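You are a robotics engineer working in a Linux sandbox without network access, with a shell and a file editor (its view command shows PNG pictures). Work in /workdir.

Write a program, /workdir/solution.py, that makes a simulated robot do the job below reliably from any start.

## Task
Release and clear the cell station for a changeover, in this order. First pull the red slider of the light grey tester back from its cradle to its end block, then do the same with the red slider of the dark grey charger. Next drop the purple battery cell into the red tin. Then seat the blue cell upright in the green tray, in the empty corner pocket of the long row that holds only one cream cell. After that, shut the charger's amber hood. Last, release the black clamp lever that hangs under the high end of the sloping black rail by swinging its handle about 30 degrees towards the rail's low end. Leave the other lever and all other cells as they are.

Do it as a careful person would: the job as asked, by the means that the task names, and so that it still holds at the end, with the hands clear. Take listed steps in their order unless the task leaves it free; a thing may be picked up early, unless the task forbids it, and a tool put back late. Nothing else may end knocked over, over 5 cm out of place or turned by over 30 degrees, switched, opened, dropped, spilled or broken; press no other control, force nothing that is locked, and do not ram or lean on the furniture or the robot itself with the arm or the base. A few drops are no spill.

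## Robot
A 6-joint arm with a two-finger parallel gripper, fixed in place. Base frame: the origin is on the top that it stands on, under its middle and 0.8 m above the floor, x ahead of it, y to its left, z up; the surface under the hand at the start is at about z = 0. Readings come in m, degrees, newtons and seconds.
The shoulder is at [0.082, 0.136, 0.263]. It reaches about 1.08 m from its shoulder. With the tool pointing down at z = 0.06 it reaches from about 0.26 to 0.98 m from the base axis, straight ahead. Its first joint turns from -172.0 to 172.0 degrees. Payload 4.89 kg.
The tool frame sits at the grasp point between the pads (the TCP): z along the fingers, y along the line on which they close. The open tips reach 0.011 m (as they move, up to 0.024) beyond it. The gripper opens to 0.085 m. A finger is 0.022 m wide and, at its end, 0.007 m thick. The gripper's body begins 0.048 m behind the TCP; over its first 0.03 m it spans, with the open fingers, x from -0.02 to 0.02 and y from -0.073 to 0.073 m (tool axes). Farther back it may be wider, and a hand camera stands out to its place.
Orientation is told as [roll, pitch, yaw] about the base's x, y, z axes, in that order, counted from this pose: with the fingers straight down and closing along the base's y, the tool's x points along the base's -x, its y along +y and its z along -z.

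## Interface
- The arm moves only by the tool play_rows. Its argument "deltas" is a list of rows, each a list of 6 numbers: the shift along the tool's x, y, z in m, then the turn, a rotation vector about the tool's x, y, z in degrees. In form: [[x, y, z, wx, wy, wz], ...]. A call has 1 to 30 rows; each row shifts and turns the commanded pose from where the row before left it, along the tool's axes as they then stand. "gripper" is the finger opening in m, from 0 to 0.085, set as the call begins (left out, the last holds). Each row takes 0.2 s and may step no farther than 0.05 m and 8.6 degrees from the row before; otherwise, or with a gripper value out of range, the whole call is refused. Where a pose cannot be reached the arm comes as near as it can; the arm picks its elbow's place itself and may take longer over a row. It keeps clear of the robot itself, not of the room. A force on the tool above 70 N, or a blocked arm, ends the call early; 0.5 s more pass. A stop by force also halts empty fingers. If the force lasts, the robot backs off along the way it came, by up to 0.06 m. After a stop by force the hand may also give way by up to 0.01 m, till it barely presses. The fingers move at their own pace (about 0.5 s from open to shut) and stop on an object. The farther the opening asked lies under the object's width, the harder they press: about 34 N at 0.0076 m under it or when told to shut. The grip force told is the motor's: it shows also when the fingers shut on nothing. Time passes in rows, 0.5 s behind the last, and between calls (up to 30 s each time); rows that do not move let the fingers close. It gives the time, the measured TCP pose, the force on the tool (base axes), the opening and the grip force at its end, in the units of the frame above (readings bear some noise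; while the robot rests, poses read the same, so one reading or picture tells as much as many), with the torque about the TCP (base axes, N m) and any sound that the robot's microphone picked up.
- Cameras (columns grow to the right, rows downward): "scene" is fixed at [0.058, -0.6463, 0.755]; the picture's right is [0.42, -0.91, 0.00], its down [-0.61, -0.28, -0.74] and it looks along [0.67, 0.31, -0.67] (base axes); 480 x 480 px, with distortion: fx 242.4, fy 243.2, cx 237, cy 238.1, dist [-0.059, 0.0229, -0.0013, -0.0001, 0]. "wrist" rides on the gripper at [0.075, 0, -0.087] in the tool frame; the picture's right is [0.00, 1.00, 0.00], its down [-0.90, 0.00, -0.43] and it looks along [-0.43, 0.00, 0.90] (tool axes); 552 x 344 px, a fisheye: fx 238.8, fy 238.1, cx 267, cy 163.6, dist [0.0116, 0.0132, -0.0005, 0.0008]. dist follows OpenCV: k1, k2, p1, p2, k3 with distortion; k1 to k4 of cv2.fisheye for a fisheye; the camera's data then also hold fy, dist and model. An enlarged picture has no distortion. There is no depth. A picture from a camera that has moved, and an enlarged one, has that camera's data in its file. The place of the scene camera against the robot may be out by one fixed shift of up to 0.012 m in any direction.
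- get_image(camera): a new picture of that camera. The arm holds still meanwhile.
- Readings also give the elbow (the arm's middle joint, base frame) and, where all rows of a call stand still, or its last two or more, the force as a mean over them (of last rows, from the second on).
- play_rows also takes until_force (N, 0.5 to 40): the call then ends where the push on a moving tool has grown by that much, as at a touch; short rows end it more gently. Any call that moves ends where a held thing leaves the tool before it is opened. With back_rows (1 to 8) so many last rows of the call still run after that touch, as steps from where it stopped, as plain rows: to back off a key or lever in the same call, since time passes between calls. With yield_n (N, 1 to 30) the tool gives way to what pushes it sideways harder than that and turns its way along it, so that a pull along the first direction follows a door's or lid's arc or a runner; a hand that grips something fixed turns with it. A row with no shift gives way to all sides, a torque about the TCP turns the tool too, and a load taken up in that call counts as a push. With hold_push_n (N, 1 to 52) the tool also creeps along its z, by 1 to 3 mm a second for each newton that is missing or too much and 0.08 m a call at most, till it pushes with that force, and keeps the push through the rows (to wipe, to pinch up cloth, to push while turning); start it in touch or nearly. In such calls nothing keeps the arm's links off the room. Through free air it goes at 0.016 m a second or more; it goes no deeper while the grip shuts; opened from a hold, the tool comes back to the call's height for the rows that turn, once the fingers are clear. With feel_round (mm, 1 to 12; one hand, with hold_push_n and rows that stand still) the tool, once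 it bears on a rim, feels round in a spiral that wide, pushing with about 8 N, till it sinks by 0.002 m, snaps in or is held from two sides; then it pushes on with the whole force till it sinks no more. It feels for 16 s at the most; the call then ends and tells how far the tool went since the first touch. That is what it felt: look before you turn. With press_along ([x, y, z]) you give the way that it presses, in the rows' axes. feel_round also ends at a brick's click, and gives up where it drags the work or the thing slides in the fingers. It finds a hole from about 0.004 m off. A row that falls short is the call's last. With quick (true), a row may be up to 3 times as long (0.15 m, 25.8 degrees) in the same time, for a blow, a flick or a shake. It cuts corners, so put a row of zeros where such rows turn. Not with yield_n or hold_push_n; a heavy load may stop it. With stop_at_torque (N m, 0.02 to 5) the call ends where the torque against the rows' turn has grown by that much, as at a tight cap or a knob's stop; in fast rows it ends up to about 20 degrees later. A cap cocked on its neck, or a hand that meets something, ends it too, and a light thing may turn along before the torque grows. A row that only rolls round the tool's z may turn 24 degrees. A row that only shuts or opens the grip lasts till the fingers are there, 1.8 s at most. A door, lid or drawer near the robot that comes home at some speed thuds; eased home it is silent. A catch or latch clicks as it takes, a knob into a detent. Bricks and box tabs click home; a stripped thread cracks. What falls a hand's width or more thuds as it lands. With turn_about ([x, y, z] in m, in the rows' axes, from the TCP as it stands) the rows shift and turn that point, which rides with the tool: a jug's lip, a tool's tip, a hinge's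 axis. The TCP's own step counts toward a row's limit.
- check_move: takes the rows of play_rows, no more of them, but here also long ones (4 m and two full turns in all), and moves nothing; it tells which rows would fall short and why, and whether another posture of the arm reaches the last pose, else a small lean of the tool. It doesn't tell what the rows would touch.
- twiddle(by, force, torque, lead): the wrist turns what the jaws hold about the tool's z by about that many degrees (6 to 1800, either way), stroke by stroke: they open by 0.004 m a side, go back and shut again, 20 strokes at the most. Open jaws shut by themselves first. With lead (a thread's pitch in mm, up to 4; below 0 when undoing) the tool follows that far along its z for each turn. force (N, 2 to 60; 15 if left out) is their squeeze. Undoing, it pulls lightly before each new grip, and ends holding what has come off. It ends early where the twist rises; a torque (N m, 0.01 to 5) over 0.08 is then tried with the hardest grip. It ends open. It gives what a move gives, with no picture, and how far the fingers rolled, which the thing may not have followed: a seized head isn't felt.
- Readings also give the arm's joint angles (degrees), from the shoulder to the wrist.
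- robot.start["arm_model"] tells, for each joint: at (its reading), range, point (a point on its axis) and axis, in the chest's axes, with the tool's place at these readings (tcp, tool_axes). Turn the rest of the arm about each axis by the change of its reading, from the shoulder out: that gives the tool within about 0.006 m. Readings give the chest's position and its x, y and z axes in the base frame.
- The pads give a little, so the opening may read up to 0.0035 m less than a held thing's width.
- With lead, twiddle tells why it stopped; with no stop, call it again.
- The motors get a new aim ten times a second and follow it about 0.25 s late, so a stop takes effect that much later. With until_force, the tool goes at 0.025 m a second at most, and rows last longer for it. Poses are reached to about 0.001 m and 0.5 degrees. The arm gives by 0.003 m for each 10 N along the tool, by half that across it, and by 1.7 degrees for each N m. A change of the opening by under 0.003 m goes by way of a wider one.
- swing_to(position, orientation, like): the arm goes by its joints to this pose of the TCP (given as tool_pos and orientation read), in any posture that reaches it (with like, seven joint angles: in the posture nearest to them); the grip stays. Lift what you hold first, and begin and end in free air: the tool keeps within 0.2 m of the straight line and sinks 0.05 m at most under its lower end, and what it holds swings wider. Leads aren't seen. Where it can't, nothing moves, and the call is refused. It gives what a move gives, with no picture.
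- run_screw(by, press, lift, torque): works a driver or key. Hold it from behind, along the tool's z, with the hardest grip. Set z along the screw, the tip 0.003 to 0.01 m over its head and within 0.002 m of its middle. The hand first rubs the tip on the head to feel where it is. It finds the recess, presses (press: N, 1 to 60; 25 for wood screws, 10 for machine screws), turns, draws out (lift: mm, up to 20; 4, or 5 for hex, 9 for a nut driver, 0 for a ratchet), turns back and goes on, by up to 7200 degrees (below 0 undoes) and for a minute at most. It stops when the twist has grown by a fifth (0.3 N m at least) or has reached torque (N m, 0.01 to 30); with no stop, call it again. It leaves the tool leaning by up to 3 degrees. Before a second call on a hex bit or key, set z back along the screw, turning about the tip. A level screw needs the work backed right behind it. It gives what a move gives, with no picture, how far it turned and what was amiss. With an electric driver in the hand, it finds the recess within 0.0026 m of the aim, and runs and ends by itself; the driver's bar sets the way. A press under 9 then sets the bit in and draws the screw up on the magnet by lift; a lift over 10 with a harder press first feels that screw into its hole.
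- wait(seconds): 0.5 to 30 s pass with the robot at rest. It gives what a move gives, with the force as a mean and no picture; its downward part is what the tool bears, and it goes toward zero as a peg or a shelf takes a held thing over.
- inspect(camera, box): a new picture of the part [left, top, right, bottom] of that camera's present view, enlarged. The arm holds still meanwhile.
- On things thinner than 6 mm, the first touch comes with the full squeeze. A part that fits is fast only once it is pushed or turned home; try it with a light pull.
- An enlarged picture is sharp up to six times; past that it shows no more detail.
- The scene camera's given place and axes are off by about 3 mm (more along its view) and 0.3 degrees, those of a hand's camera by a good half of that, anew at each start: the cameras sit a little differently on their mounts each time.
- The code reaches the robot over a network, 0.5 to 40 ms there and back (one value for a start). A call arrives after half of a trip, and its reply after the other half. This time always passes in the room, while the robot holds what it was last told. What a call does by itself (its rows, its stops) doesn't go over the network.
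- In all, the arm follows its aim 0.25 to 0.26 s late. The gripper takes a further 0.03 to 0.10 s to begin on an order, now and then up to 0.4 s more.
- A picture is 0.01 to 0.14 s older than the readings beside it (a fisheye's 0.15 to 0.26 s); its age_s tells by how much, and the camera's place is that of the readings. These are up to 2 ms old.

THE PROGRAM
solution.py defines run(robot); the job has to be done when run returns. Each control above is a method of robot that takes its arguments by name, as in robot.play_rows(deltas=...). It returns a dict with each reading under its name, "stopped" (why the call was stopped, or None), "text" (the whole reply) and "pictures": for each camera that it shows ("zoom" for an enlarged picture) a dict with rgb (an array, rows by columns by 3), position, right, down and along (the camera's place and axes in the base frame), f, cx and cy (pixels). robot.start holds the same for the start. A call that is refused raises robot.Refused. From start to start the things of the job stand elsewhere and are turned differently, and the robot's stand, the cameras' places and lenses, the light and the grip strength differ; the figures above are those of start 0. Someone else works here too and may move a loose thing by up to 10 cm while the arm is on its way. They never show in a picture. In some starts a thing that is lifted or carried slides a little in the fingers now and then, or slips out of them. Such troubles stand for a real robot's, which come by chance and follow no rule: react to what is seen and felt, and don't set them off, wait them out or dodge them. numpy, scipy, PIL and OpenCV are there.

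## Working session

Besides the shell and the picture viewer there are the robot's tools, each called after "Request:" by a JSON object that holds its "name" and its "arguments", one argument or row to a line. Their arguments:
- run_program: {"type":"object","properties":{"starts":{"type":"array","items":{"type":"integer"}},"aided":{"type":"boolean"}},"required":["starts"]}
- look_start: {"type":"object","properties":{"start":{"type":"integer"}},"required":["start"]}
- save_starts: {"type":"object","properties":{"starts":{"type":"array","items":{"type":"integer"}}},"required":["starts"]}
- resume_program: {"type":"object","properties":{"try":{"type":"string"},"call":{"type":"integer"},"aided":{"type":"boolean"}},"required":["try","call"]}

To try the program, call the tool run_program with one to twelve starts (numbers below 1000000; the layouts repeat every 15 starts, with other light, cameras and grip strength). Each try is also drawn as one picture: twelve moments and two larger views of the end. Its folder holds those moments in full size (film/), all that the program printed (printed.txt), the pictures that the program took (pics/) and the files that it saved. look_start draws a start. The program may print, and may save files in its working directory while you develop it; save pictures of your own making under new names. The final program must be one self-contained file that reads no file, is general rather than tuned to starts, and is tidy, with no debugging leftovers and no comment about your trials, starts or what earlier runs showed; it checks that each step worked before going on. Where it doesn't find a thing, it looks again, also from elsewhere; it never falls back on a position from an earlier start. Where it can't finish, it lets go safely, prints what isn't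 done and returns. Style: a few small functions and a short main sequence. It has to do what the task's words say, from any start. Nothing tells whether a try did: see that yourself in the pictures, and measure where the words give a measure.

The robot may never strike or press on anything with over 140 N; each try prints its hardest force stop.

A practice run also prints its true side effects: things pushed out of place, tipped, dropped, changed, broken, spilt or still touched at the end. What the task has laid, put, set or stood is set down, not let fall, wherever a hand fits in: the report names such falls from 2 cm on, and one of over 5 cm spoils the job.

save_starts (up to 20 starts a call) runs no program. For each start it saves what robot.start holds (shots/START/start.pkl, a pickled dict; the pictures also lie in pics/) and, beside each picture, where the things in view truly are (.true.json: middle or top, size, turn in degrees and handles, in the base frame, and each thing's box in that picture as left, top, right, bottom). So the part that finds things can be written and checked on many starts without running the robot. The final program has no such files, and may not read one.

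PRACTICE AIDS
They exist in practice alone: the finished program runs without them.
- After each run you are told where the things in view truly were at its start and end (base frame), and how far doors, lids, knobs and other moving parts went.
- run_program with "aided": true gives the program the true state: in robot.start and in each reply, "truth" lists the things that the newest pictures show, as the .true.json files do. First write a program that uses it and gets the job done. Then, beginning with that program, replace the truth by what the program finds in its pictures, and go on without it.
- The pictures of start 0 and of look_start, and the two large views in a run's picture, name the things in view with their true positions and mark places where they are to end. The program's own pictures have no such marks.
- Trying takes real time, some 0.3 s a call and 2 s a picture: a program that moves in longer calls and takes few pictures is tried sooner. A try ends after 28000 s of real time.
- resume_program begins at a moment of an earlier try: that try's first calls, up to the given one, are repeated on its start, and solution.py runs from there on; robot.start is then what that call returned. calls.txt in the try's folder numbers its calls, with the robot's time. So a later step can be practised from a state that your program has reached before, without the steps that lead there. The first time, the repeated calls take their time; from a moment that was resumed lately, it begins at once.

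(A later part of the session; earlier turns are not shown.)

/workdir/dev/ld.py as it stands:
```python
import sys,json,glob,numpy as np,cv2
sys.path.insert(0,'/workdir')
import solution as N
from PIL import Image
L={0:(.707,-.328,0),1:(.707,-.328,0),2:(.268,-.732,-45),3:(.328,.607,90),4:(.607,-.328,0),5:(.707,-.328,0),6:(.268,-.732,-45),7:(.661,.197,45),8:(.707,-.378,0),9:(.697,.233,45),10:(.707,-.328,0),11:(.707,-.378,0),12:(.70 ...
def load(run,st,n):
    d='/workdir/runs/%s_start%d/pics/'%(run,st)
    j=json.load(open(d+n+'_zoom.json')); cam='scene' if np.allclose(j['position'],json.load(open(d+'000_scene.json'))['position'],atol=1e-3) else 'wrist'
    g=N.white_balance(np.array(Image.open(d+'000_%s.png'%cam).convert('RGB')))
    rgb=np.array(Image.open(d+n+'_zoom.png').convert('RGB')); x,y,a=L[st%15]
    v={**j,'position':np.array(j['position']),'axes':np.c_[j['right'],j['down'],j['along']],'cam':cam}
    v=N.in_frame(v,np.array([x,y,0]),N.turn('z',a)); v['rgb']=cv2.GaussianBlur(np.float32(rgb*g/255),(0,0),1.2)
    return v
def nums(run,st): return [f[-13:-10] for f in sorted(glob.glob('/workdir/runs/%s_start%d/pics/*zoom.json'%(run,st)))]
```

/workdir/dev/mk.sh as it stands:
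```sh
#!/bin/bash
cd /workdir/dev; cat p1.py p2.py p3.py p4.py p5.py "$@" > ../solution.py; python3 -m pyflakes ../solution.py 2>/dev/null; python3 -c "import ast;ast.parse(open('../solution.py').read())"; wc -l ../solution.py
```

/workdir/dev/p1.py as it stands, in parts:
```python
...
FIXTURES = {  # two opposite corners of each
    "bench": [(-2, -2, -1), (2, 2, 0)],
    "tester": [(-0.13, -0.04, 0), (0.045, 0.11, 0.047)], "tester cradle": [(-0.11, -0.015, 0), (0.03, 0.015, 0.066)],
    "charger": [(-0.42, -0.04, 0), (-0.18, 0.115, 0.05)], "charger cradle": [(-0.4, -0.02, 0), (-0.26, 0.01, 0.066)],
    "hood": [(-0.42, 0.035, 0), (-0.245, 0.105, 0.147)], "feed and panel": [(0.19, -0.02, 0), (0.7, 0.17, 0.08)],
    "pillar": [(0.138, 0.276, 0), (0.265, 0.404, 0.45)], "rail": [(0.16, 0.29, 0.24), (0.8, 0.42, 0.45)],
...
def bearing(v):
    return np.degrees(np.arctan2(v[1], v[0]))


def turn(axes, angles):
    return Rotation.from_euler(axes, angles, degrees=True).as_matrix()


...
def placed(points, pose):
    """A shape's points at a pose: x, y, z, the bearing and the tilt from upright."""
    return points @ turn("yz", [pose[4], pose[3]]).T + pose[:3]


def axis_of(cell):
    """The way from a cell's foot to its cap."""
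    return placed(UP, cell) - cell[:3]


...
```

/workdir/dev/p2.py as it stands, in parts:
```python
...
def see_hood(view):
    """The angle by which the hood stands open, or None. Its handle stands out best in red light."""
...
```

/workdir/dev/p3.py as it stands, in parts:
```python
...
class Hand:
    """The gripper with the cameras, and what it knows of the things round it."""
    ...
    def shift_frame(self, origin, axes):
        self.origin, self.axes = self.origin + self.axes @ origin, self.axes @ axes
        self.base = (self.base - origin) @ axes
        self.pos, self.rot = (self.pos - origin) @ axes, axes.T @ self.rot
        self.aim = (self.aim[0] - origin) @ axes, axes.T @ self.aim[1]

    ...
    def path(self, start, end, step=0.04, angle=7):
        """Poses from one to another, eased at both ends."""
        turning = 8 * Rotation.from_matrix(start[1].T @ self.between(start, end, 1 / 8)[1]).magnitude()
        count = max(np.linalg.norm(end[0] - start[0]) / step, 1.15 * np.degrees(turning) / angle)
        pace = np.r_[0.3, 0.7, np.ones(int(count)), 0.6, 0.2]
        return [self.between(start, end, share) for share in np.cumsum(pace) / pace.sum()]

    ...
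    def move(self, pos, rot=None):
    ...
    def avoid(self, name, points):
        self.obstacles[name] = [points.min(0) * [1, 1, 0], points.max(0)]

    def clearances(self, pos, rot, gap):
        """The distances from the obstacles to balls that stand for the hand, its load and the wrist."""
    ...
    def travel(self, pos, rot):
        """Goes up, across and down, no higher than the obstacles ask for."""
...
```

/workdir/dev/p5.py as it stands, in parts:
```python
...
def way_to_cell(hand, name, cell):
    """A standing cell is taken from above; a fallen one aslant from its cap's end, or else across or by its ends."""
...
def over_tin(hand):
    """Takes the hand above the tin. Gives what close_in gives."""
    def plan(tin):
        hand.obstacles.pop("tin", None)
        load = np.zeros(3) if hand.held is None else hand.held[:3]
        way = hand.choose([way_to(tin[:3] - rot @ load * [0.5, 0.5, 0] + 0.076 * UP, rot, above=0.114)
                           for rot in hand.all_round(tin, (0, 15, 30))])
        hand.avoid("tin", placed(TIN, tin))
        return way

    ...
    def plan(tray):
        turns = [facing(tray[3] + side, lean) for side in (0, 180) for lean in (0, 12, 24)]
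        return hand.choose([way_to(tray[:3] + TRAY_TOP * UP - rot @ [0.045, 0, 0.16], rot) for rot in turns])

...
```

```bash
cd /workdir/dev; cat > /tmp/sim2.py <<'E'
import sys,pickle,json,numpy as np
sys.path.insert(0,'/workdir/dev');sys.path.insert(0,'/workdir')
from ld import L,N
import kin
from multiprocessing import Pool
np.set_printoptions(suppress=True,precision=3,linewidth=200)
ST=pickle.load(open('/workdir/shots/0/start.pkl','rb'))
def truth(lay):
    x,y,a=L[lay]; T={}
    for s in (lay,lay+15,lay+30):
      for c in ('scene','wrist'):
        j=json.load(open(f'/workdir/shots/{s}/pics/000_{c}.true.json'))
        for t in (j if isinstance(j,list) else j.get('things')):
            T[t['name']]=(np.array(t.get('centre',t.get('top')))-[x,y,0])@N.turn('z',a)
    return T
TR={l:truth(l) for l in range(15)}
TALL=['post and pane','pillar','rail','cabinet']
def free(p,r):
    for n,b in N.FIXTURES.items():
        if n in('bench','rail','cable','cable bend','cable fall','hood'): continue
        b=np.array(b)[:,:2]
        if np.linalg.norm(p[:2]-np.clip(p[:2],b[0],b[1]))<r: return False
    return True
def one(seed):
    rng=np.random.default_rng(seed)
    lay=seed%15; x,y,a=L[lay]; T=TR[lay]
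    for _ in range(1000):
        t=rng.uniform(0,7); tin=T['red reject tin']*[1,1,0]+rng.uniform(0.03,0.1)*np.r_[np.cos(t),np.sin(t),0]
        if free(tin,0.06): break
    class Rb: start=ST
    h=N.Hand(Rb); h.shift_frame(np.array([x,y,0]),N.turn('z',a)); h.obstacles.update(N.FIXTURES)
    log=[]
    def follow(poses,**k):
        for q in poses:
            c=h.clearances(*q,h.gap).min(0); log.append(min((c[i],n,tag[0]) for i,n in enumerate(h.obstacles) if n in TALL))
        h.aim=poses[-1]; h.pos,h.rot=h.aim; return False
    h.follow=follow; h.reaches=lambda poses:True
    tag=['a']
    cell=np.r_[T['purple returned cell'],0,0]; h.gap=N.OPEN
    w=N.way_to_cell(h,'purple cell',cell); pos,rot=w[1]
    h.aim=h.pos,h.rot=pos+0.03*N.UP,rot
    axis=N.axis_of(cell)@rot
    h.held=np.r_[(cell[:3]-pos)@rot*[1,0,1],0,N.bearing(axis[[2,0]])]; h.gap=0.021
    tin=np.r_[tin,0,0]; h.avoid('tin',N.placed(N.TIN,tin))
    N.close_in=lambda hand,name,plan,r:plan(tin)
    w=N.over_tin(h)
    if w is None: return seed,lay,tin[:2],(-1,'none','')
    tag[0]='to tin'; h.travel(*w[0]); h.move(*w[1]); h.move(*w[0]); h.held=None; h.gap=0.031
    tag[0]='check'; w=N.over_tin(h); h.travel(*w[0]); h.gap=N.OPEN
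    tag[0]='to blue'; w=N.way_to_cell(h,'blue cell',np.r_[T['blue returned cell'],0,0]); h.travel(*w[0])
    return seed,lay,tin[:2],min(log)
if __name__=='__main__':
    with Pool(4) as P: R=P.map(one,range(900))
    for r in sorted(R,key=lambda r:r[3][0])[:25]: print(*r)
E
OMP_NUM_THREADS=1 timeout 550 python3 /tmp/sim2.py
```

```text
(no output)
```

```bash
cd /workdir/dev; nproc; sed -i 's/range(900)/range(int(sys.argv[1]))/' /tmp/sim2.py; time OMP_NUM_THREADS=1 OPENBLAS_NUM_THREADS=1 timeout 550 python3 /tmp/sim2.py 30
```

```text
2
0 0 [0.042 0.236] (np.float64(0.04199699271568089), 'pillar', 'to tin')
12 12 [-0.19   0.466] (np.float64(0.04583220406026419), 'post and pane', 'check')
15 0 [0.066 0.197] (np.float64(0.04946585172332068), 'pillar', 'to tin')
13 13 [0.067 0.196] (np.float64(0.052625504932598634), 'pillar', 'to tin')
28 13 [0.066 0.187] (np.float64(0.05927350677615186), 'pillar', 'to tin')
14 14 [-0.172  0.32 ] (np.float64(0.07424214805240734), 'post and pane', 'check')
2 2 [-0.075  0.29 ] (np.float64(0.08002476386980859), 'post and pane', 'check')
9 9 [-0.123  0.311] (np.float64(0.08019255431811545), 'post and pane', 'check')
24 9 [-0.211  0.363] (np.float64(0.09212324751635603), 'post and pane', 'to tin')
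27 12 [-0.163  0.32 ] (np.float64(0.10555703071953615), 'post and pane', 'check')
29 14 [-0.234  0.385] (np.float64(0.10620821378466663), 'cabinet', 'to tin')
3 3 [-0.044  0.269] (np.float64(0.11179938244777646), 'pillar', 'to tin')
17 2 [-0.023  0.226] (np.float64(0.11308154721266775), 'pillar', 'check')
22 7 [-0.29   0.386] (np.float64(0.12478170050301737), 'cabinet', 'to tin')
16 1 [-0.214  0.311] (np.float64(0.13411988540242661), 'post and pane', 'to tin')
23 8 [-0.125  0.257] (np.float64(0.14204663928546152), 'post and pane', 'to tin')
8 8 [-0.214  0.302] (np.float64(0.1429070292378604), 'post and pane', 'check')
11 11 [-0.124  0.246] (np.float64(0.14920945517591008), 'post and pane', 'check')
18 3 [-0.157  0.27 ] (np.float64(0.15143271275577452), 'post and pane', 'check')
19 4 [-0.339  0.236] (np.float64(0.15220103692743786), 'cabinet', 'to tin')
21 6 [-0.124  0.236] (np.float64(0.15869451189318193), 'post and pane', 'check')
1 1 [-0.26   0.314] (np.float64(0.1589144408800775), 'post and pane', 'to blue')
20 5 [-0.247  0.305] (np.float64(0.16329131508702577), 'cabinet', 'to tin')
4 4 [-0.184  0.238] (np.float64(0.16566663896651024), 'post and pane', 'check')
10 10 [-0.108  0.219] (np.float64(0.17217776932603715), 'post and pane', 'check')
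real	0m34.521s
user	1m2.035s
sys	0m1.435s
```

```bash
cd /workdir/dev; sed -i 's/lay=seed%15;/lay=[14,12,9,2,0,13,14][seed%7];/; s/\[:25\]/[:14]/; s/Pool(4)/Pool(2)/' /tmp/sim2.py; time OMP_NUM_THREADS=1 OPENBLAS_NUM_THREADS=1 timeout 570 python3 /tmp/sim2.py 400
```

```text
120 12 [-0.186  0.445] (np.float64(0.023681395202145815), 'post and pane', 'check')
253 12 [-0.188  0.444] (np.float64(0.025945665442331158), 'post and pane', 'check')
340 0 [0.105 0.225] (np.float64(0.026201790385447357), 'pillar', 'to tin')
71 12 [-0.185  0.437] (np.float64(0.02627448754592083), 'post and pane', 'to blue')
383 13 [0.062 0.239] (np.float64(0.02864593761914125), 'pillar', 'check')
123 0 [0.056 0.249] (np.float64(0.029728690637381566), 'pillar', 'check')
305 0 [0.077 0.208] (np.float64(0.03377667180738451), 'pillar', 'to tin')
291 0 [0.07  0.254] (np.float64(0.0348689344409715), 'pillar', 'to tin')
347 0 [0.073 0.244] (np.float64(0.03487637774594499), 'pillar', 'to tin')
299 13 [0.058 0.232] (np.float64(0.03634556872005142), 'pillar', 'check')
179 0 [0.071 0.247] (np.float64(0.03644505673468152), 'pillar', 'to tin')
102 0 [0.059 0.221] (np.float64(0.03673515795438544), 'pillar', 'to tin')
91 14 [-0.228  0.494] (np.float64(0.039003732533918), 'cabinet', 'check')
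354 0 [0.039 0.244] (np.float64(0.03975776263831509), 'pillar', 'to tin')
real	4m17.452s
user	7m58.242s
sys	0m7.464s
```

```bash
cd /workdir/dev; cat p1.py p2.py p3.py p4.py p5.py | cmp - ../solution.py && echo same; cp ../solution.py bak/solution_039.py; awk 'length>120' ../solution.py; python3 -m pyflakes ../solution.py 2>&1 | head; grep -n "open(\|truth\|pickle\|draw_in" ../solution.py
```

```text
same
python3.13: No module named pyflakes
```

Request:
{"name": "run_program", "arguments": {
  "starts": [300,301,302,303,304,305,306,307]
}}

```text
start 300: the program ran to its end; ended at 209 s after 144 calls; force stops 0; side effects: none; picture: runs/040_start300/film.png
truly, at the start (base frame, m): red tester probe middle [0.707, -0.328, 0.056], slid to 0.013 (shut 0.0, open 0.013); red charger probe middle [0.416, -0.332, 0.056], slid to 0.013 (shut 0.0, open 0.013); purple returned cell middle [0.864, -0.483, 0.035], turned -2.0 degrees; red reject tin middle [0.761, -0.045, 0.048], turned 154.0 degrees; blue returned cell middle [0.55, -0.435, 0.035], turned 0.0 degrees; green finished tray pocket one top [0.821, -0.317, 0.003], turned 0.0 degrees; amber charger hood middle [0.377, -0.268, 0.093], turned to 80.0 degrees (shut 0.0, open 80.0); left black clamp lever middle [1.014, -0.05, 0.209], turned to -0.0 degrees (shut 0.0, open 32.0); orange charge button middle [0.498, -0.33, 0.045], slid to -0.0 (shut 0.0, open 0.003); black charge dial middle [0.478, -0.253, 0.049], turned to 0.0 degrees (shut 0.0, open 90.0); green test button middle [0.728, -0.247, 0.045], slid to -0.0 (shut 0.0, open 0.003)
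truly, at the end (base frame, m): red tester probe middle [0.72, -0.328, 0.056], slid to 0.0 (shut 0.0, open 0.013); red charger probe middle [0.429, -0.332, 0.056], slid to 0.0 (shut 0.0, open 0.013); purple returned cell middle [0.76, -0.046, 0.039], turned 67.0 degrees; red reject tin middle [0.761, -0.045, 0.048], turned 154.0 degrees; blue returned cell middle [0.822, -0.317, 0.038], turned 21.0 degrees; green finished tray pocket one top [0.821, -0.317, 0.003], turned 0.0 degrees; amber charger hood middle [0.377, -0.332, 0.073], turned to -0.0 degrees (shut 0.0, open 80.0); left black clamp lever middle [1.025, -0.05, 0.213], turned to 32.0 degrees (shut 0.0, open 32.0); new cell middle [0.933, -0.258, 0.038], turned -141.0 degrees; new cell middle [0.971, -0.258, 0.038], turned 136.0 degrees; new cell middle [0.933, -0.296, 0.038], turned -20.0 degrees; new cell middle [0.971, -0.296, 0.038], turned -176.0 degrees; labelled cell middle [0.859, -0.203, 0.038], turned -46.0 degrees; labelled cell middle [0.859, -0.241, 0.038], turned -71.0 degrees; new cell middle [1.009, -0.296, 0.038], turned -9.0 degrees; black infeed tray middle [0.99, -0.277, 0.013], turned 0.0 degrees
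truly, parts that move: red tester probe slides from 0 (shut) to 13 (open) mm: 13 at the start, 0 to 13 on the way, 0 at the end; red charger probe slides from 0 (shut) to 13 (open) mm: 13 at the start, 0 to 13 on the way, 0 at the end; amber charger hood turns from 0 (shut) to 80 (open) degrees: 80 at the start, -0 to 80 on the way, -0 at the end; left black clamp lever turns from 0 (shut) to 32 (open) degrees: -0 at the start, -0 to 32 on the way, 32 at the end; orange charge button slides from 0 (shut) to 3 (open) mm: -0 at the start, -0 to -0 on the way, -0 at the end; black charge dial turns from 0 (shut) to 90 (open) degrees: 0 at the start, 0 to 0 on the way, 0 at the end; green test button slides from 0 (shut) to 3 (open) mm: -0 at the start, -0 to -0 on the way, -0 at the end; top left drawer slides from 0 (shut) to 380 (open) mm: 0 at the start, 0 to 0 on the way, 0 at the end
All steps are done.

start 301: the program ran to its end; ended at 214 s after 145 calls; force stops 0; side effects: none; picture: runs/040_start301/film.png
truly, at the start (base frame, m): red tester probe middle [0.707, -0.328, 0.056], slid to 0.013 (shut 0.0, open 0.013); red charger probe middle [0.416, -0.332, 0.056], slid to 0.013 (shut 0.0, open 0.013); purple returned cell middle [0.895, -0.39, 0.035], turned 0.0 degrees; red reject tin middle [0.534, 0.027, 0.048], turned -134.0 degrees; blue returned cell middle [0.55, -0.399, 0.035], turned 0.0 degrees; green finished tray pocket one top [0.821, -0.281, 0.003], turned 0.0 degrees; amber charger hood middle [0.377, -0.268, 0.093], turned to 80.0 degrees (shut 0.0, open 80.0); left black clamp lever middle [1.014, -0.05, 0.209], turned to -0.0 degrees (shut 0.0, open 32.0); orange charge button middle [0.498, -0.33, 0.045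], slid to -0.0 (shut 0.0, open 0.003); black charge dial middle [0.478, -0.253, 0.049], turned to 0.0 degrees (shut 0.0, open 90.0)
truly, at the end (base frame, m): red tester probe middle [0.72, -0.328, 0.056], slid to 0.0004 (shut 0.0, open 0.013); red charger probe middle [0.429, -0.332, 0.056], slid to 0.0 (shut 0.0, open 0.013); red reject tin middle [0.535, 0.027, 0.048], turned -134.0 degrees; blue returned cell middle [0.821, -0.281, 0.038], turned 51.0 degrees; green finished tray pocket one top [0.821, -0.281, 0.003], turned 0.0 degrees; amber charger hood middle [0.377, -0.332, 0.073], turned to -0.0 degrees (shut 0.0, open 80.0); left black clamp lever middle [1.025, -0.05, 0.213], turned to 32.0 degrees (shut 0.0, open 32.0); new cell middle [0.933, -0.222, 0.038], turned -141.0 degrees; new cell middle [0.971, -0.222, 0.038], turned 136.0 degrees; new cell middle [0.933, -0.26, 0.038], turned -20.0 degrees; new cell middle [0.971, -0.26, 0.038], turned -176.0 degrees; new cell middle [1.009, -0.26, 0.038], turned -9.0 degrees; labelled cell middle [0.859, -0.205, 0.038], turned -71.0 degrees; labelled cell middle [0.859, -0.167, 0.038], turned -46.0 degrees; new cell middle [1.047, -0.26, 0.038], turned 29.0 degrees; black infeed tray middle [0.99, -0.241, 0.013], turned 0.0 degrees
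truly, parts that move: red tester probe slides from 0 (shut) to 13 (open) mm: 13 at the start, 0.4 to 13 on the way, 0.4 at the end; red charger probe slides from 0 (shut) to 13 (open) mm: 13 at the start, 0 to 13 on the way, 0 at the end; amber charger hood turns from 0 (shut) to 80 (open) degrees: 80 at the start, -0 to 80 on the way, -0 at the end; left black clamp lever turns from 0 (shut) to 32 (open) degrees: -0 at the start, -0 to 32 on the way, 32 at the end; orange charge button slides from 0 (shut) to 3 (open) mm: -0 at the start, -0 to -0 on the way, -0 at the end; black charge dial turns from 0 (shut) to 90 (open) degrees: 0 at the start, 0 to 0 on the way, 0 at the end; green test button slides from 0 (shut) to 3 (open) mm: -0 at the start, -0 to -0 on the way, -0 at the end; top left drawer slides from 0 (shut) to 380 (open) mm: 0 at the start, 0 to 0 on the way, 0 at the end
All steps are done.

start 302: the program ran to its end; ended at 214 s after 147 calls; force stops 0; side effects: none; picture: runs/040_start302/film.png
truly, at the start (base frame, m): red tester probe middle [0.268, -0.732, 0.056], slid to 0.013 (shut 0.0, open 0.013); red charger probe middle [0.06, -0.529, 0.056], slid to 0.013 (shut 0.0, open 0.013); purple returned cell middle [-0.064, -0.746, 0.035], turned -90.0 degrees; red reject tin middle [0.395, -0.517, 0.048], turned -176.0 degrees; blue returned cell middle [0.09, -0.688, 0.035], turned -45.0 degrees; green finished tray pocket one top [0.365, -0.796, 0.003], turned -45.0 degrees; amber charger hood middle [0.077, -0.456, 0.093], turned to 80.0 degrees (shut 0.0, open 80.0); left black clamp lever middle [0.682, -0.752, 0.209], turned to -0.0 degrees (shut 0.0, open 32.0); orange charge button middle [0.119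, -0.585, 0.045], slid to -0.0 (shut 0.0, open 0.003); black charge dial middle [0.159, -0.517, 0.049], turned to 0.0 degrees (shut 0.0, open 90.0)
truly, at the end (base frame, m): red tester probe middle [0.278, -0.741, 0.056], slid to 0.0 (shut 0.0, open 0.013); purple returned cell middle [0.4, -0.529, 0.039], turned -50.0 degrees; red reject tin middle [0.395, -0.517, 0.048], turned -176.0 degrees; amber charger hood middle [0.032, -0.502, 0.073], turned to -0.0 degrees (shut 0.0, open 80.0); left black clamp lever middle [0.69, -0.76, 0.213], turned to 32.0 degrees (shut 0.0, open 32.0); new cell middle [0.486, -0.833, 0.038], turned 174.0 degrees; new cell middle [0.513, -0.86, 0.038], turned 91.0 degrees; new cell middle [0.459, -0.86, 0.038], turned -65.0 degrees; new cell middle [0.486, -0.887, 0.038], turned 139.0 degrees; labelled cell middle [0.446, -0.769, 0.038], turned -116.0 degrees; labelled cell middle [0.473, -0.742, 0.038], turned -91.0 degrees; new cell middle [0.513, -0.914, 0.038], turned -54.0 degrees; black infeed tray middle [0.513, -0.887, 0.013], turned -45.0 degrees; new cell middle [0.54, -0.941, 0.038], turned -16.0 degrees; labelled cell middle [0.446, -0.715, 0.038], turned 18.0 degrees; green finished tray middle [0.419, -0.769, 0.013], turned -45.0 degrees
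truly, parts that move: red tester probe slides from 0 (shut) to 13 (open) mm: 13 at the start, 0 to 13 on the way, 0 at the end; red charger probe slides from 0 (shut) to 13 (open) mm: 13 at the start, 0 to 13 on the way, 0 at the end; amber charger hood turns from 0 (shut) to 80 (open) degrees: 80 at the start, -0 to 80 on the way, -0 at the end; left black clamp lever turns from 0 (shut) to 32 (open) degrees: -0 at the start, -0 to 32 on the way, 32 at the end; orange charge button slides from 0 (shut) to 3 (open) mm: -0 at the start, -0 to -0 on the way, -0 at the end; black charge dial turns from 0 (shut) to 90 (open) degrees: 0 at the start, 0 to 0 on the way, 0 at the end; charger contact pin slides from 0 (shut) to 4 (open) mm: -0 at the start, -0 to -0 on the way, -0 at the end; tester contact pin slides from 0 (shut) to 4 (open) mm: -0 at the start, -0 to -0 on the way, -0 at the end
All steps are done.

start 303: the program ran to its end; ended at 204 s after 145 calls; force stops 0; side effects: none; picture: runs/040_start303/film.png
truly, at the start (base frame, m): red tester probe middle [0.328, 0.607, 0.056], slid to 0.013 (shut 0.0, open 0.013); red charger probe middle [0.332, 0.316, 0.056], slid to 0.013 (shut 0.0, open 0.013); purple returned cell middle [0.552, 0.798, 0.035], turned 64.0 degrees; red reject tin middle [0.085, 0.525, 0.048], turned 155.0 degrees; blue returned cell middle [0.408, 0.45, 0.035], turned 90.0 degrees; green finished tray pocket one top [0.29, 0.721, 0.003], turned 90.0 degrees; amber charger hood middle [0.268, 0.277, 0.093], turned to 80.0 degrees (shut 0.0, open 80.0); left black clamp lever middle [0.05, 0.914, 0.209], turned to -0.0 degrees (shut 0.0, open 32.0)
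truly, at the end (base frame, m): red tester probe middle [0.328, 0.62, 0.056], slid to -0.0 (shut 0.0, open 0.013); red charger probe middle [0.332, 0.329, 0.056], slid to 0.0001 (shut 0.0, open 0.013); purple returned cell middle [0.068, 0.538, 0.015], turned -17.0 degrees; red reject tin middle [0.085, 0.526, 0.048], turned 154.0 degrees; blue returned cell middle [0.291, 0.722, 0.038], turned 83.0 degrees; green finished tray pocket one top [0.29, 0.721, 0.003], turned 90.0 degrees; amber charger hood middle [0.332, 0.277, 0.073], turned to -0.0 degrees (shut 0.0, open 80.0); left black clamp lever middle [0.05, 0.925, 0.213], turned to 32.0 degrees (shut 0.0, open 32.0); new cell middle [0.231, 0.833, 0.038], turned -51.0 degrees; new cell middle [0.231, 0.871, 0.038], turned -134.0 degrees; new cell middle [0.269, 0.833, 0.038], turned 70.0 degrees; new cell middle [0.269, 0.871, 0.038], turned -86.0 degrees; new cell middle [0.269, 0.909, 0.038], turned 81.0 degrees; labelled cell middle [0.214, 0.759, 0.038], turned 19.0 degrees; labelled cell middle [0.176, 0.759, 0.038], turned 44.0 degrees; new cell middle [0.269, 0.947, 0.038], turned 119.0 degrees
truly, parts that move: red tester probe slides from 0 (shut) to 13 (open) mm: 13 at the start, -0 to 13 on the way, -0 at the end; red charger probe slides from 0 (shut) to 13 (open) mm: 13 at the start, 0.1 to 13 on the way, 0.1 at the end; amber charger hood turns from 0 (shut) to 80 (open) degrees: 80 at the start, -0 to 80 on the way, -0 at the end; left black clamp lever turns from 0 (shut) to 32 (open) degrees: -0 at the start, -0 to 32 on the way, 32 at the end; green test button slides from 0 (shut) to 3 (open) mm: -0 at the start, -0 to -0 on the way, -0 at the end; orange charge button slides from 0 (shut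) to 3 (open) mm: -0 at the start, -0 to -0 on the way, -0 at the end; black charge dial turns from 0 (shut) to 90 (open) degrees: 0 at the start, 0 to 0 on the way, 0 at the end; white feed button slides from 0 (shut) to 3 (open) mm: -0 at the start, -0 to -0 on the way, -0 at the end
All steps are done.

start 304: the program ran to its end; ended at 215 s after 163 calls; force stops 0; side effects: none; picture: runs/040_start304/film.png
truly, at the start (base frame, m): red tester probe middle [0.607, -0.328, 0.056], slid to 0.013 (shut 0.0, open 0.013); red charger probe middle [0.316, -0.332, 0.056], slid to 0.013 (shut 0.0, open 0.013); purple returned cell middle [0.399, -0.47, 0.035], turned -152.0 degrees; red reject tin middle [0.361, -0.111, 0.048], turned 161.0 degrees; blue returned cell middle [0.45, -0.495, 0.035], turned 0.0 degrees; green finished tray pocket one top [0.721, -0.377, 0.003], turned 0.0 degrees; amber charger hood middle [0.277, -0.268, 0.093], turned to 80.0 degrees (shut 0.0, open 80.0); left black clamp lever middle [0.914, -0.05, 0.209], turned to -0.0 degrees (shut 0.0, open 32.0); orange charge button middle [0.398, -0.33, 0.045], slid to -0.0 (shut 0.0, open 0.003); black charge dial middle [0.378, -0.253, 0.049], turned to 0.0 degrees (shut 0.0, open 90.0)
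truly, at the end (base frame, m): red tester probe middle [0.62, -0.328, 0.056], slid to 0.0002 (shut 0.0, open 0.013); red charger probe middle [0.329, -0.332, 0.056], slid to 0.0001 (shut 0.0, open 0.013); purple returned cell middle [0.363, -0.126, 0.039], turned -175.0 degrees; red reject tin middle [0.361, -0.111, 0.048], turned 161.0 degrees; blue returned cell middle [0.721, -0.377, 0.038], turned 24.0 degrees; green finished tray pocket one top [0.721, -0.377, 0.003], turned 0.0 degrees; amber charger hood middle [0.277, -0.332, 0.073], turned to -0.0 degrees (shut 0.0, open 80.0); left black clamp lever middle [0.925, -0.05, 0.213], turned to 32.0 degrees (shut 0.0, open 32.0); labelled cell middle [0.759, -0.263, 0.038], turned -46.0 degrees; new cell middle [0.833, -0.318, 0.038], turned -141.0 degrees; new cell middle [0.871, -0.318, 0.038], turned 136.0 degrees; labelled cell middle [0.759, -0.301, 0.038], turned -71.0 degrees; labelled cell middle [0.721, -0.263, 0.038], turned 63.0 degrees; new cell middle [0.833, -0.356, 0.038], turned -20.0 degrees; new cell middle [0.871, -0.356, 0.038], turned -176.0 degrees; new cell middle [0.909, -0.356, 0.038], turned -9.0 degrees
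truly, parts that move: red tester probe slides from 0 (shut) to 13 (open) mm: 13 at the start, 0.2 to 13 on the way, 0.2 at the end; red charger probe slides from 0 (shut) to 13 (open) mm: 13 at the start, 0.1 to 13 on the way, 0.1 at the end; amber charger hood turns from 0 (shut) to 80 (open) degrees: 80 at the start, -0 to 80 on the way, -0 at the end; left black clamp lever turns from 0 (shut) to 32 (open) degrees: -0 at the start, -0 to 32 on the way, 32 at the end; orange charge button slides from 0 (shut) to 3 (open) mm: -0 at the start, -0 to -0 on the way, -0 at the end; black charge dial turns from 0 (shut) to 90 (open) degrees: 0 at the start, 0 to 0 on the way, 0 at the end; charger contact pin slides from 0 (shut) to 4 (open) mm: -0 at the start, -0 to -0 on the way, -0 at the end; green test button slides from 0 (shut) to 3 (open) mm: -0 at the start, -0 to -0 on the way, -0 at the end
All steps are done.

start 305: the program ran to its end; ended at 211 s after 147 calls; force stops 0; side effects: none; picture: runs/040_start305/film.png
truly, at the start (base frame, m): red tester probe middle [0.707, -0.328, 0.056], slid to 0.013 (shut 0.0, open 0.013); red charger probe middle [0.416, -0.332, 0.056], slid to 0.013 (shut 0.0, open 0.013); purple returned cell middle [0.666, -0.396, 0.035], turned -123.0 degrees; red reject tin middle [0.484, -0.081, 0.048], turned -34.0 degrees; blue returned cell middle [0.55, -0.399, 0.035], turned 0.0 degrees; green finished tray pocket one top [0.821, -0.281, 0.003], turned 0.0 degrees; amber charger hood middle [0.377, -0.268, 0.093], turned to 80.0 degrees (shut 0.0, open 80.0); left black clamp lever middle [1.014, -0.05, 0.209], turned to -0.0 degrees (shut 0.0, open 32.0); black charge dial middle [0.478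, -0.253, 0.049], turned to 0.0 degrees (shut 0.0, open 90.0); orange charge button middle [0.498, -0.33, 0.045], slid to -0.0 (shut 0.0, open 0.003); green test button middle [0.728, -0.247, 0.045], slid to -0.0 (shut 0.0, open 0.003)
truly, at the end (base frame, m): red tester probe middle [0.72, -0.328, 0.056], slid to 0.0001 (shut 0.0, open 0.013); red charger probe middle [0.429, -0.332, 0.056], slid to 0.0002 (shut 0.0, open 0.013); purple returned cell middle [0.484, -0.077, 0.039], turned -123.0 degrees; red reject tin middle [0.484, -0.081, 0.048], turned -34.0 degrees; blue returned cell middle [0.821, -0.281, 0.038], turned 47.0 degrees; green finished tray pocket one top [0.821, -0.281, 0.003], turned 0.0 degrees; amber charger hood middle [0.377, -0.332, 0.073], turned to -0.0 degrees (shut 0.0, open 80.0); left black clamp lever middle [1.025, -0.05, 0.213], turned to 32.0 degrees (shut 0.0, open 32.0); new cell middle [0.933, -0.222, 0.038], turned -141.0 degrees; new cell middle [0.971, -0.222, 0.038], turned 136.0 degrees; new cell middle [0.933, -0.26, 0.038], turned -20.0 degrees; new cell middle [0.971, -0.26, 0.038], turned -176.0 degrees; new cell middle [1.009, -0.26, 0.038], turned -9.0 degrees; labelled cell middle [0.859, -0.205, 0.038], turned -71.0 degrees; labelled cell middle [0.859, -0.167, 0.038], turned -46.0 degrees; new cell middle [1.047, -0.26, 0.038], turned 29.0 degrees
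truly, parts that move: red tester probe slides from 0 (shut) to 13 (open) mm: 13 at the start, 0.1 to 13 on the way, 0.1 at the end; red charger probe slides from 0 (shut) to 13 (open) mm: 13 at the start, 0.2 to 13 on the way, 0.2 at the end; amber charger hood turns from 0 (shut) to 80 (open) degrees: 80 at the start, -0 to 80 on the way, -0 at the end; left black clamp lever turns from 0 (shut) to 32 (open) degrees: -0 at the start, -0 to 32 on the way, 32 at the end; black charge dial turns from 0 (shut) to 90 (open) degrees: 0 at the start, 0 to 0 on the way, 0 at the end; orange charge button slides from 0 (shut) to 3 (open) mm: -0 at the start, -0 to -0 on the way, -0 at the end; green test button slides from 0 (shut) to 3 (open) mm: -0 at the start, -0 to -0 on the way, -0 at the end; top left drawer slides from 0 (shut) to 380 (open) mm: 0 at the start, 0 to 0 on the way, 0 at the end
All steps are done.

start 306: the program ran to its end; ended at 169 s after 127 calls; force stops 0; side effects: none; picture: runs/040_start306/film.png
truly, at the start (base frame, m): red tester probe middle [0.268, -0.732, 0.056], slid to 0.013 (shut 0.0, open 0.013); red charger probe middle [0.06, -0.529, 0.056], slid to 0.013 (shut 0.0, open 0.013); purple returned cell middle [-0.026, -0.834, 0.035], turned -85.0 degrees; red reject tin middle [0.35, -0.405, 0.048], turned 125.0 degrees; blue returned cell middle [0.091, -0.687, 0.035], turned -45.0 degrees; green finished tray pocket one top [0.366, -0.795, 0.003], turned -45.0 degrees; amber charger hood middle [0.077, -0.456, 0.093], turned to 80.0 degrees (shut 0.0, open 80.0); left black clamp lever middle [0.682, -0.752, 0.209], turned to -0.0 degrees (shut 0.0, open 32.0); black charge dial middle [0.159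, -0.517, 0.049], turned to 0.0 degrees (shut 0.0, open 90.0); orange charge button middle [0.119, -0.585, 0.045], slid to -0.0 (shut 0.0, open 0.003)
truly, at the end (base frame, m): red tester probe middle [0.277, -0.741, 0.056], slid to 0.0002 (shut 0.0, open 0.013); red charger probe middle [0.069, -0.538, 0.056], slid to 0.0001 (shut 0.0, open 0.013); purple returned cell middle [0.345, -0.389, 0.039], turned -47.0 degrees; red reject tin middle [0.35, -0.405, 0.048], turned 124.0 degrees; blue returned cell middle [0.366, -0.795, 0.038], turned -55.0 degrees; green finished tray pocket one top [0.366, -0.796, 0.003], turned -45.0 degrees; amber charger hood middle [0.069, -0.464, 0.097], turned to 67.0 degrees (shut 0.0, open 80.0); left black clamp lever middle [0.682, -0.752, 0.209], turned to -0.0 degrees (shut 0.0, open 32.0); charger contact pin middle [-0.008, -0.462, 0.054], slid to -0.0 (shut 0.0, open 0.004); orange charge button middle [0.119, -0.585, 0.045], slid to -0.0 (shut 0.0, open 0.003); black charge dial middle [0.159, -0.517, 0.049], turned to 0.0 degrees (shut 0.0, open 90.0); green test button middle [0.34, -0.689, 0.045], slid to -0.0 (shut 0.0, open 0.003)
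truly, parts that move: red tester probe slides from 0 (shut) to 13 (open) mm: 13 at the start, 0.2 to 13 on the way, 0.2 at the end; red charger probe slides from 0 (shut) to 13 (open) mm: 13 at the start, 0.1 to 13 on the way, 0.1 at the end; amber charger hood turns from 0 (shut) to 80 (open) degrees: 80 at the start, 66.4 to 80 on the way, 67 at the end; left black clamp lever turns from 0 (shut) to 32 (open) degrees: -0 at the start, -0 to -0 on the way, -0 at the end; black charge dial turns from 0 (shut) to 90 (open) degrees: 0 at the start, 0 to 0 on the way, 0 at the end; orange charge button slides from 0 (shut) to 3 (open) mm: -0 at the start, -0 to -0 on the way, -0 at the end; charger contact pin slides from 0 (shut) to 4 (open) mm: -0 at the start, -0 to -0 on the way, -0 at the end; tester contact pin slides from 0 (shut) to 4 (open) mm: -0 at the start, -0 to -0 on the way, -0 at the end
Stopped: row 1 steps farther than a row can; nothing moved. Not done: shut the hood; release the lever.

start 307: the program ran to its end; ended at 207 s after 157 calls; force stops 0; side effects: none; picture: runs/040_start307/film.png
truly, at the start (base frame, m): red tester probe middle [0.661, 0.197, 0.056], slid to 0.013 (shut 0.0, open 0.013); red charger probe middle [0.458, -0.011, 0.056], slid to 0.013 (shut 0.0, open 0.013); purple returned cell middle [0.753, 0.008, 0.035], turned -95.0 degrees; red reject tin middle [0.226, 0.274, 0.048], turned -128.0 degrees; blue returned cell middle [0.595, 0.041, 0.035], turned 45.0 degrees; green finished tray pocket one top [0.704, 0.316, 0.003], turned 45.0 degrees; amber charger hood middle [0.385, 0.006, 0.093], turned to 80.0 degrees (shut 0.0, open 80.0); left black clamp lever middle [0.682, 0.611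, 0.209], turned to -0.0 degrees (shut 0.0, open 32.0); orange charge button middle [0.515, 0.048, 0.045], slid to -0.0 (shut 0.0, open 0.003); black charge dial middle [0.446, 0.088, 0.049], turned to 0.0 degrees (shut 0.0, open 90.0)
truly, at the end (base frame, m): red tester probe middle [0.671, 0.207, 0.056], slid to -0.0 (shut 0.0, open 0.013); red charger probe middle [0.468, -0.002, 0.056], slid to 0.0 (shut 0.0, open 0.013); red reject tin middle [0.225, 0.273, 0.048], turned -128.0 degrees; blue returned cell middle [0.703, 0.316, 0.038], turned 70.0 degrees; amber charger hood middle [0.431, -0.039, 0.073], turned to -0.0 degrees (shut 0.0, open 80.0); left black clamp lever middle [0.689, 0.619, 0.213], turned to 32.0 degrees (shut 0.0, open 32.0); new cell middle [0.741, 0.437, 0.038], turned -96.0 degrees; new cell middle [0.768, 0.464, 0.038], turned -179.0 degrees; new cell middle [0.768, 0.41, 0.038], turned 24.0 degrees; new cell middle [0.795, 0.437, 0.038], turned -131.0 degrees; new cell middle [0.822, 0.464, 0.038], turned 36.0 degrees; labelled cell middle [0.677, 0.396, 0.038], turned -26.0 degrees; new cell middle [0.849, 0.491, 0.038], turned 74.0 degrees; labelled cell middle [0.65, 0.423, 0.038], turned -1.0 degrees; black infeed tray middle [0.795, 0.464, 0.013], turned 45.0 degrees; labelled cell middle [0.623, 0.397, 0.038], turned 108.0 degrees
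truly, parts that move: red tester probe slides from 0 (shut) to 13 (open) mm: 13 at the start, -0 to 13 on the way, -0 at the end; red charger probe slides from 0 (shut) to 13 (open) mm: 13 at the start, 0 to 13 on the way, 0 at the end; amber charger hood turns from 0 (shut) to 80 (open) degrees: 80 at the start, -0 to 80 on the way, -0 at the end; left black clamp lever turns from 0 (shut) to 32 (open) degrees: -0 at the start, -0 to 32 on the way, 32 at the end; orange charge button slides from 0 (shut) to 3 (open) mm: -0 at the start, -0 to -0 on the way, -0 at the end; black charge dial turns from 0 (shut) to 90 (open) degrees: 0 at the start, 0 to 0 on the way, 0 at the end; charger contact pin slides from 0 (shut) to 4 (open) mm: -0 at the start, -0 to -0 on the way, -0 at the end; green test button slides from 0 (shut) to 3 (open) mm: -0 at the start, -0 to -0 on the way, -0 at the end
All steps are done.
```

```bash
cd /workdir; tail -14 runs/040_start306/calls.txt; ls runs/040_start306/film runs/040_start306/pics | tail -22; cd dev; ./mk.sh dbg.py
```

```text
113 153.3 s inspect
114 153.5 s check_move
115 153.6 s check_move
116 157.0 s play_rows
117 157.0 s inspect
118 157.2 s check_move
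119 157.2 s check_move
120 158.1 s play_rows
121 160.0 s play_rows
122 163.8 s play_rows
123 164.7 s play_rows
124 166.5 s play_rows
125 167.6 s play_rows
126 169.1 s play_rows
059_zoom.json
059_zoom.png
071_zoom.json
071_zoom.png
079_zoom.json
079_zoom.png
090_zoom.json
090_zoom.png
099_zoom.json
099_zoom.png
106_zoom.json
106_zoom.png
117_zoom.json
117_zoom.png
124_zoom.json
124_zoom.png
125_zoom.json
125_zoom.png
135_zoom.json
135_zoom.png
140_zoom.json
140_zoom.png
995 ../solution.py
```

View /workdir/runs/040_start306/film.png

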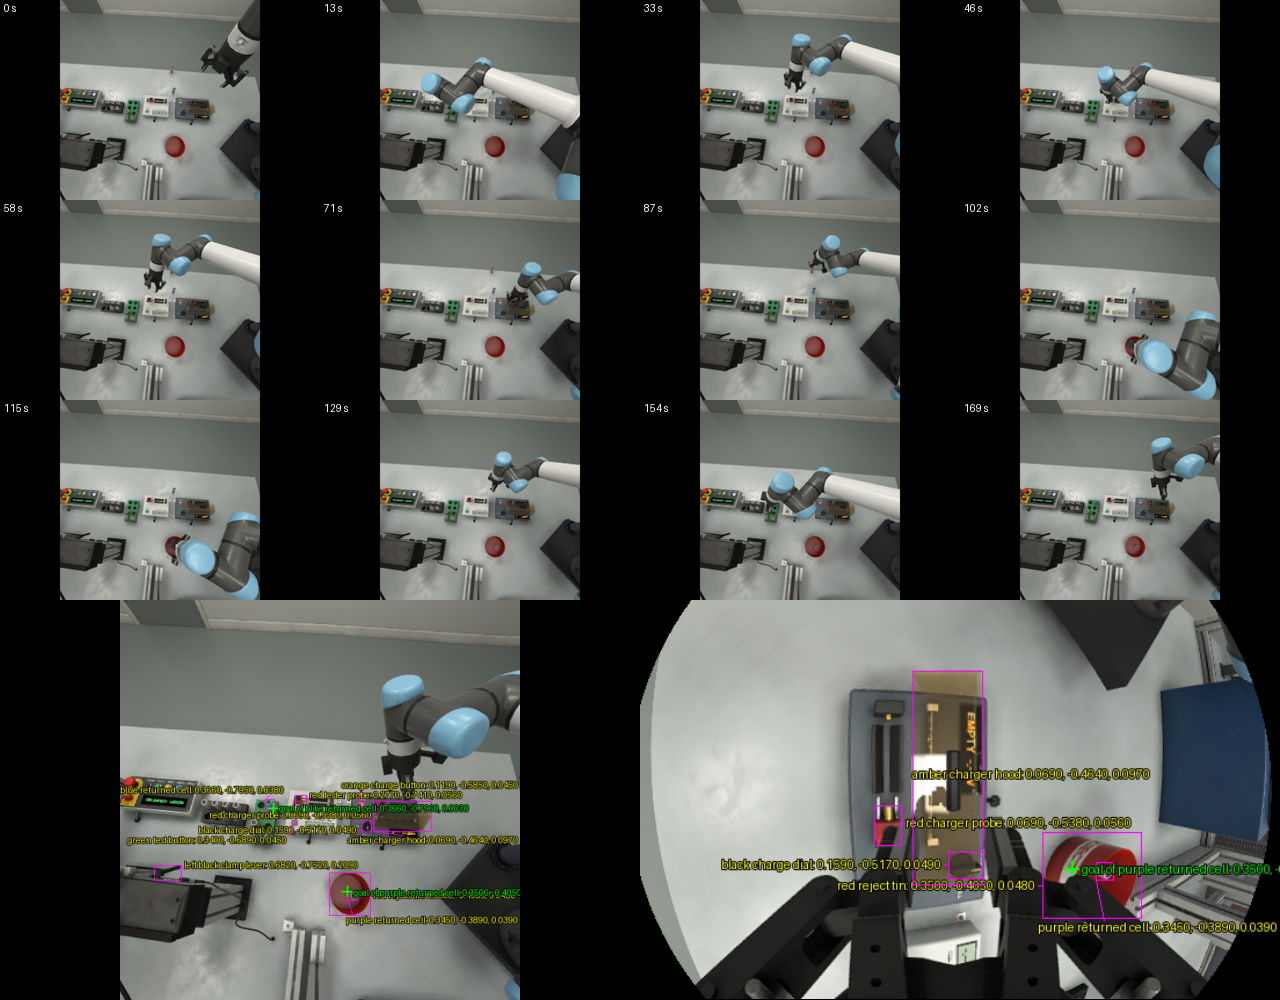

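```bash
cd /workdir/dev; cat > q6.py <<'E'


def run(robot):
    print(robot.start['text'])
E
./mk.sh q6.py
```

```text
911 ../solution.py
```

Request:
{"name": "resume_program", "arguments": {
  "try": "040_start306",
  "call": 124,
  "aided": true
}}

```text
start 306: the program ran to its end; ended at 169 s after 0 calls; force stops 0; side effects: charger hood is still touched; picture: runs/041_start306/film.png
truly, at the start (base frame, m): red tester probe middle [0.268, -0.732, 0.056], slid to 0.013 (shut 0.0, open 0.013); red charger probe middle [0.06, -0.529, 0.056], slid to 0.013 (shut 0.0, open 0.013); purple returned cell middle [-0.026, -0.834, 0.035], turned -85.0 degrees; red reject tin middle [0.35, -0.405, 0.048], turned 125.0 degrees; blue returned cell middle [0.091, -0.687, 0.035], turned -45.0 degrees; green finished tray pocket one top [0.366, -0.795, 0.003], turned -45.0 degrees; amber charger hood middle [0.077, -0.456, 0.093], turned to 80.0 degrees (shut 0.0, open 80.0); left black clamp lever middle [0.682, -0.752, 0.209], turned to -0.0 degrees (shut 0.0, open 32.0); black charge dial middle [0.159, -0.517, 0.049], turned to 0.0 degrees (shut 0.0, open 90.0); orange charge button middle [0.119, -0.585, 0.045], slid to -0.0 (shut 0.0, open 0.003)
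truly, at the end (base frame, m): red tester probe middle [0.277, -0.741, 0.056], slid to 0.0001 (shut 0.0, open 0.013); red charger probe middle [0.069, -0.538, 0.056], slid to 0.0001 (shut 0.0, open 0.013); purple returned cell middle [0.345, -0.389, 0.039], turned -49.0 degrees; red reject tin middle [0.35, -0.405, 0.048], turned 125.0 degrees; blue returned cell middle [0.366, -0.794, 0.038], turned -55.0 degrees; green finished tray pocket one top [0.366, -0.795, 0.003], turned -45.0 degrees; amber charger hood middle [0.034, -0.499, 0.077], turned to 5.7 degrees (shut 0.0, open 80.0); left black clamp lever middle [0.682, -0.752, 0.209], turned to -0.0 degrees (shut 0.0, open 32.0); charger contact pin middle [-0.008, -0.462, 0.054], slid to -0.0 (shut 0.0, open 0.004); orange charge button middle [0.119, -0.585, 0.045], slid to -0.0 (shut 0.0, open 0.003); black charge dial middle [0.159, -0.517, 0.049], turned to 0.0 degrees (shut 0.0, open 90.0); green test button middle [0.34, -0.689, 0.045], slid to -0.0 (shut 0.0, open 0.003)
truly, parts that move: red tester probe slides from 0 (shut) to 13 (open) mm: 13 at the start, 0.1 to 13 on the way, 0.1 at the end; red charger probe slides from 0 (shut) to 13 (open) mm: 13 at the start, 0.1 to 13 on the way, 0.1 at the end; amber charger hood turns from 0 (shut) to 80 (open) degrees: 80 at the start, 5.7 to 80 on the way, 5.7 at the end; left black clamp lever turns from 0 (shut) to 32 (open) degrees: -0 at the start, -0 to -0 on the way, -0 at the end; black charge dial turns from 0 (shut) to 90 (open) degrees: 0 at the start, 0 to 0 on the way, 0 at the end; orange charge button slides from 0 (shut) to 3 (open) mm: -0 at the start, -0 to -0 on the way, -0 at the end; green test button slides from 0 (shut) to 3 (open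) mm: -0 at the start, -0 to -0 on the way, -0 at the end; charger contact pin slides from 0 (shut) to 4 (open) mm: -0 at the start, -0 to -0 on the way, -0 at the end
clock: 169.2
tool_pos: [-0.0046, -0.545, 0.0964]
orientation: [65.5, 8.0, -27.1]
wrist_force: [-5.3, -5.2, 18.1]
torque: [0.77, -1.27, -0.07]
finger_gap: 0.0275
finger_force: 39.8
joint angles: [-111.6, 59.8, 0.0, 59.3, 53.3, 88.4, -80.5]
elbow: [-0.0672, -0.3441, 0.4777]
joints allow a turn about the tool's z of: [250.0, -90.0]
chest position: [0.0001, 0.0001, 0.263]
chest axes: [[1.0, 0.0, 0.0001], [0.0, 1.0, -0.0003], [-0.0001, 0.0003, 1.0]]
```

```bash
cd /workdir/runs; for d in 035_start148 033_start117 031_start128 028_start2 026_start6 027_start6 025_start6; do echo $d; grep -A9 -m1 "^hood" $d/log.txt | cut -c1-200; done; python3 - <<'E'
import sys; sys.path.insert(0,'/workdir/dev')
from ld import *
v=load('040',306,'140'); print(N.see_hood(v))
E
```

```text
035_start148
hood 79.0
  #121 t163 1 {'gripper': 0.03} [-291.8  -32.9  222.2] e [-0.6 -0.9 -0.1] F [-0.1 -0.5  0.3] g 0.03 j -72 -72 
  #122 t165 6  [-330.5   38.7  214.7] e [0.5 0.8 0.4] F [ 0.4 -0.9  0. ] g 0.03 j -76 -76 
  #123 t168 16 {'until_force': 5} [-330.7   46.7  154.9] e [ 0.3 -0.3 -0.1] F [0.3 0.9 0. ] g 0.03 j -76 -76 
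  #124 t169 1 {'gripper': 0.012} [-330.7   46.8  154.9] e [ 0.2 -0.1 -0. ] F [ 0.1  1.1 -0.2] g 0.01 j -76 -76 
  #125 t174 20  [-330.   -60.4   90.7] e [ 1.  -0.2 -1.1] F [ 0.2 -0.  -0.4] g 0.01 j -82 -86 
  #126 t179 28 {'until_force': 12} [-330.7  -64.9   77.2] e [ 0.3  3.6 11. ] F [-1.3  1.   4.9] g 0.01 j -82 -88 stopped in row 22: touch heard: thud
  #127 t180 5  [-330.9 -112.5   93.7] e [-0.1 -0.5 -1.3] F [ 0.6  0.7 -0.1] g 0.01 j -83 -88 
 choose [-291.   -31.6  222.3] head 0 lean 0 room 70
  #129 t182 6  [-330.3 -111.8  175. ] e [ 0.5  0.3 -0. ] F [-1.  -1.2  0.6] g 0.01 j -83 -88 
033_start117
031_start128
hood 79
  #122 t164 1 {'gripper': 0.03} [-292.4  -31.6  220.8] e [-1.   0.  -1.1] F [ 0.1 -0.3  0.6] g 0.03 j -63 -63 
  #123 t166 6  [-330.1   37.8  213.8] e [ 0.9 -0.1 -0.5] F [-0.9  0.3 -0.1] g 0.03 j -66 -66 
  #124 t169 15 {'until_force': 5} [-330.9   47.2  154.5] e [ 0.1  0.1 -0.5] F [0.3 0.2 0.3] g 0.03 j -65 -65 
  #125 t170 1 {'gripper': 0.012} [-330.9   47.3  154.6] e [ 0.1  0.2 -0.2] F [0.2 0.5 0. ] g 0.01 j -65 -66 
  #126 t175 20  [-332.1  -60.5   92.2] e [-1.1 -0.4  0.4] F [ 0.9 -0.3 -1. ] g 0.01 j -75 -83 
  #127 t180 28 {'until_force': 12} [-330.6  -64.6   77.2] e [ 0.4  3.8 11. ] F [-0.9  0.6  3.1] g 0.01 j -75 -85 stopped in row 22: touch
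  #128 t181 5  [-330.4 -112.8   94.2] e [ 0.3 -1.  -0.6] F [-0.3  0.3 -0.3] g 0.01 j -76 -85 
 choose [-291.   -31.6  222.3] head 0 lean 0 room 70
  #130 t183 6  [-329.2 -112.   174.3] e [ 1.4  0.  -0.7] F [0.4 0.3 0.7] g 0.01 j -76 -85 
028_start2
026_start6
027_start6
025_start6
82.0grep: 033_start117/log.txt: No such file or directory
```

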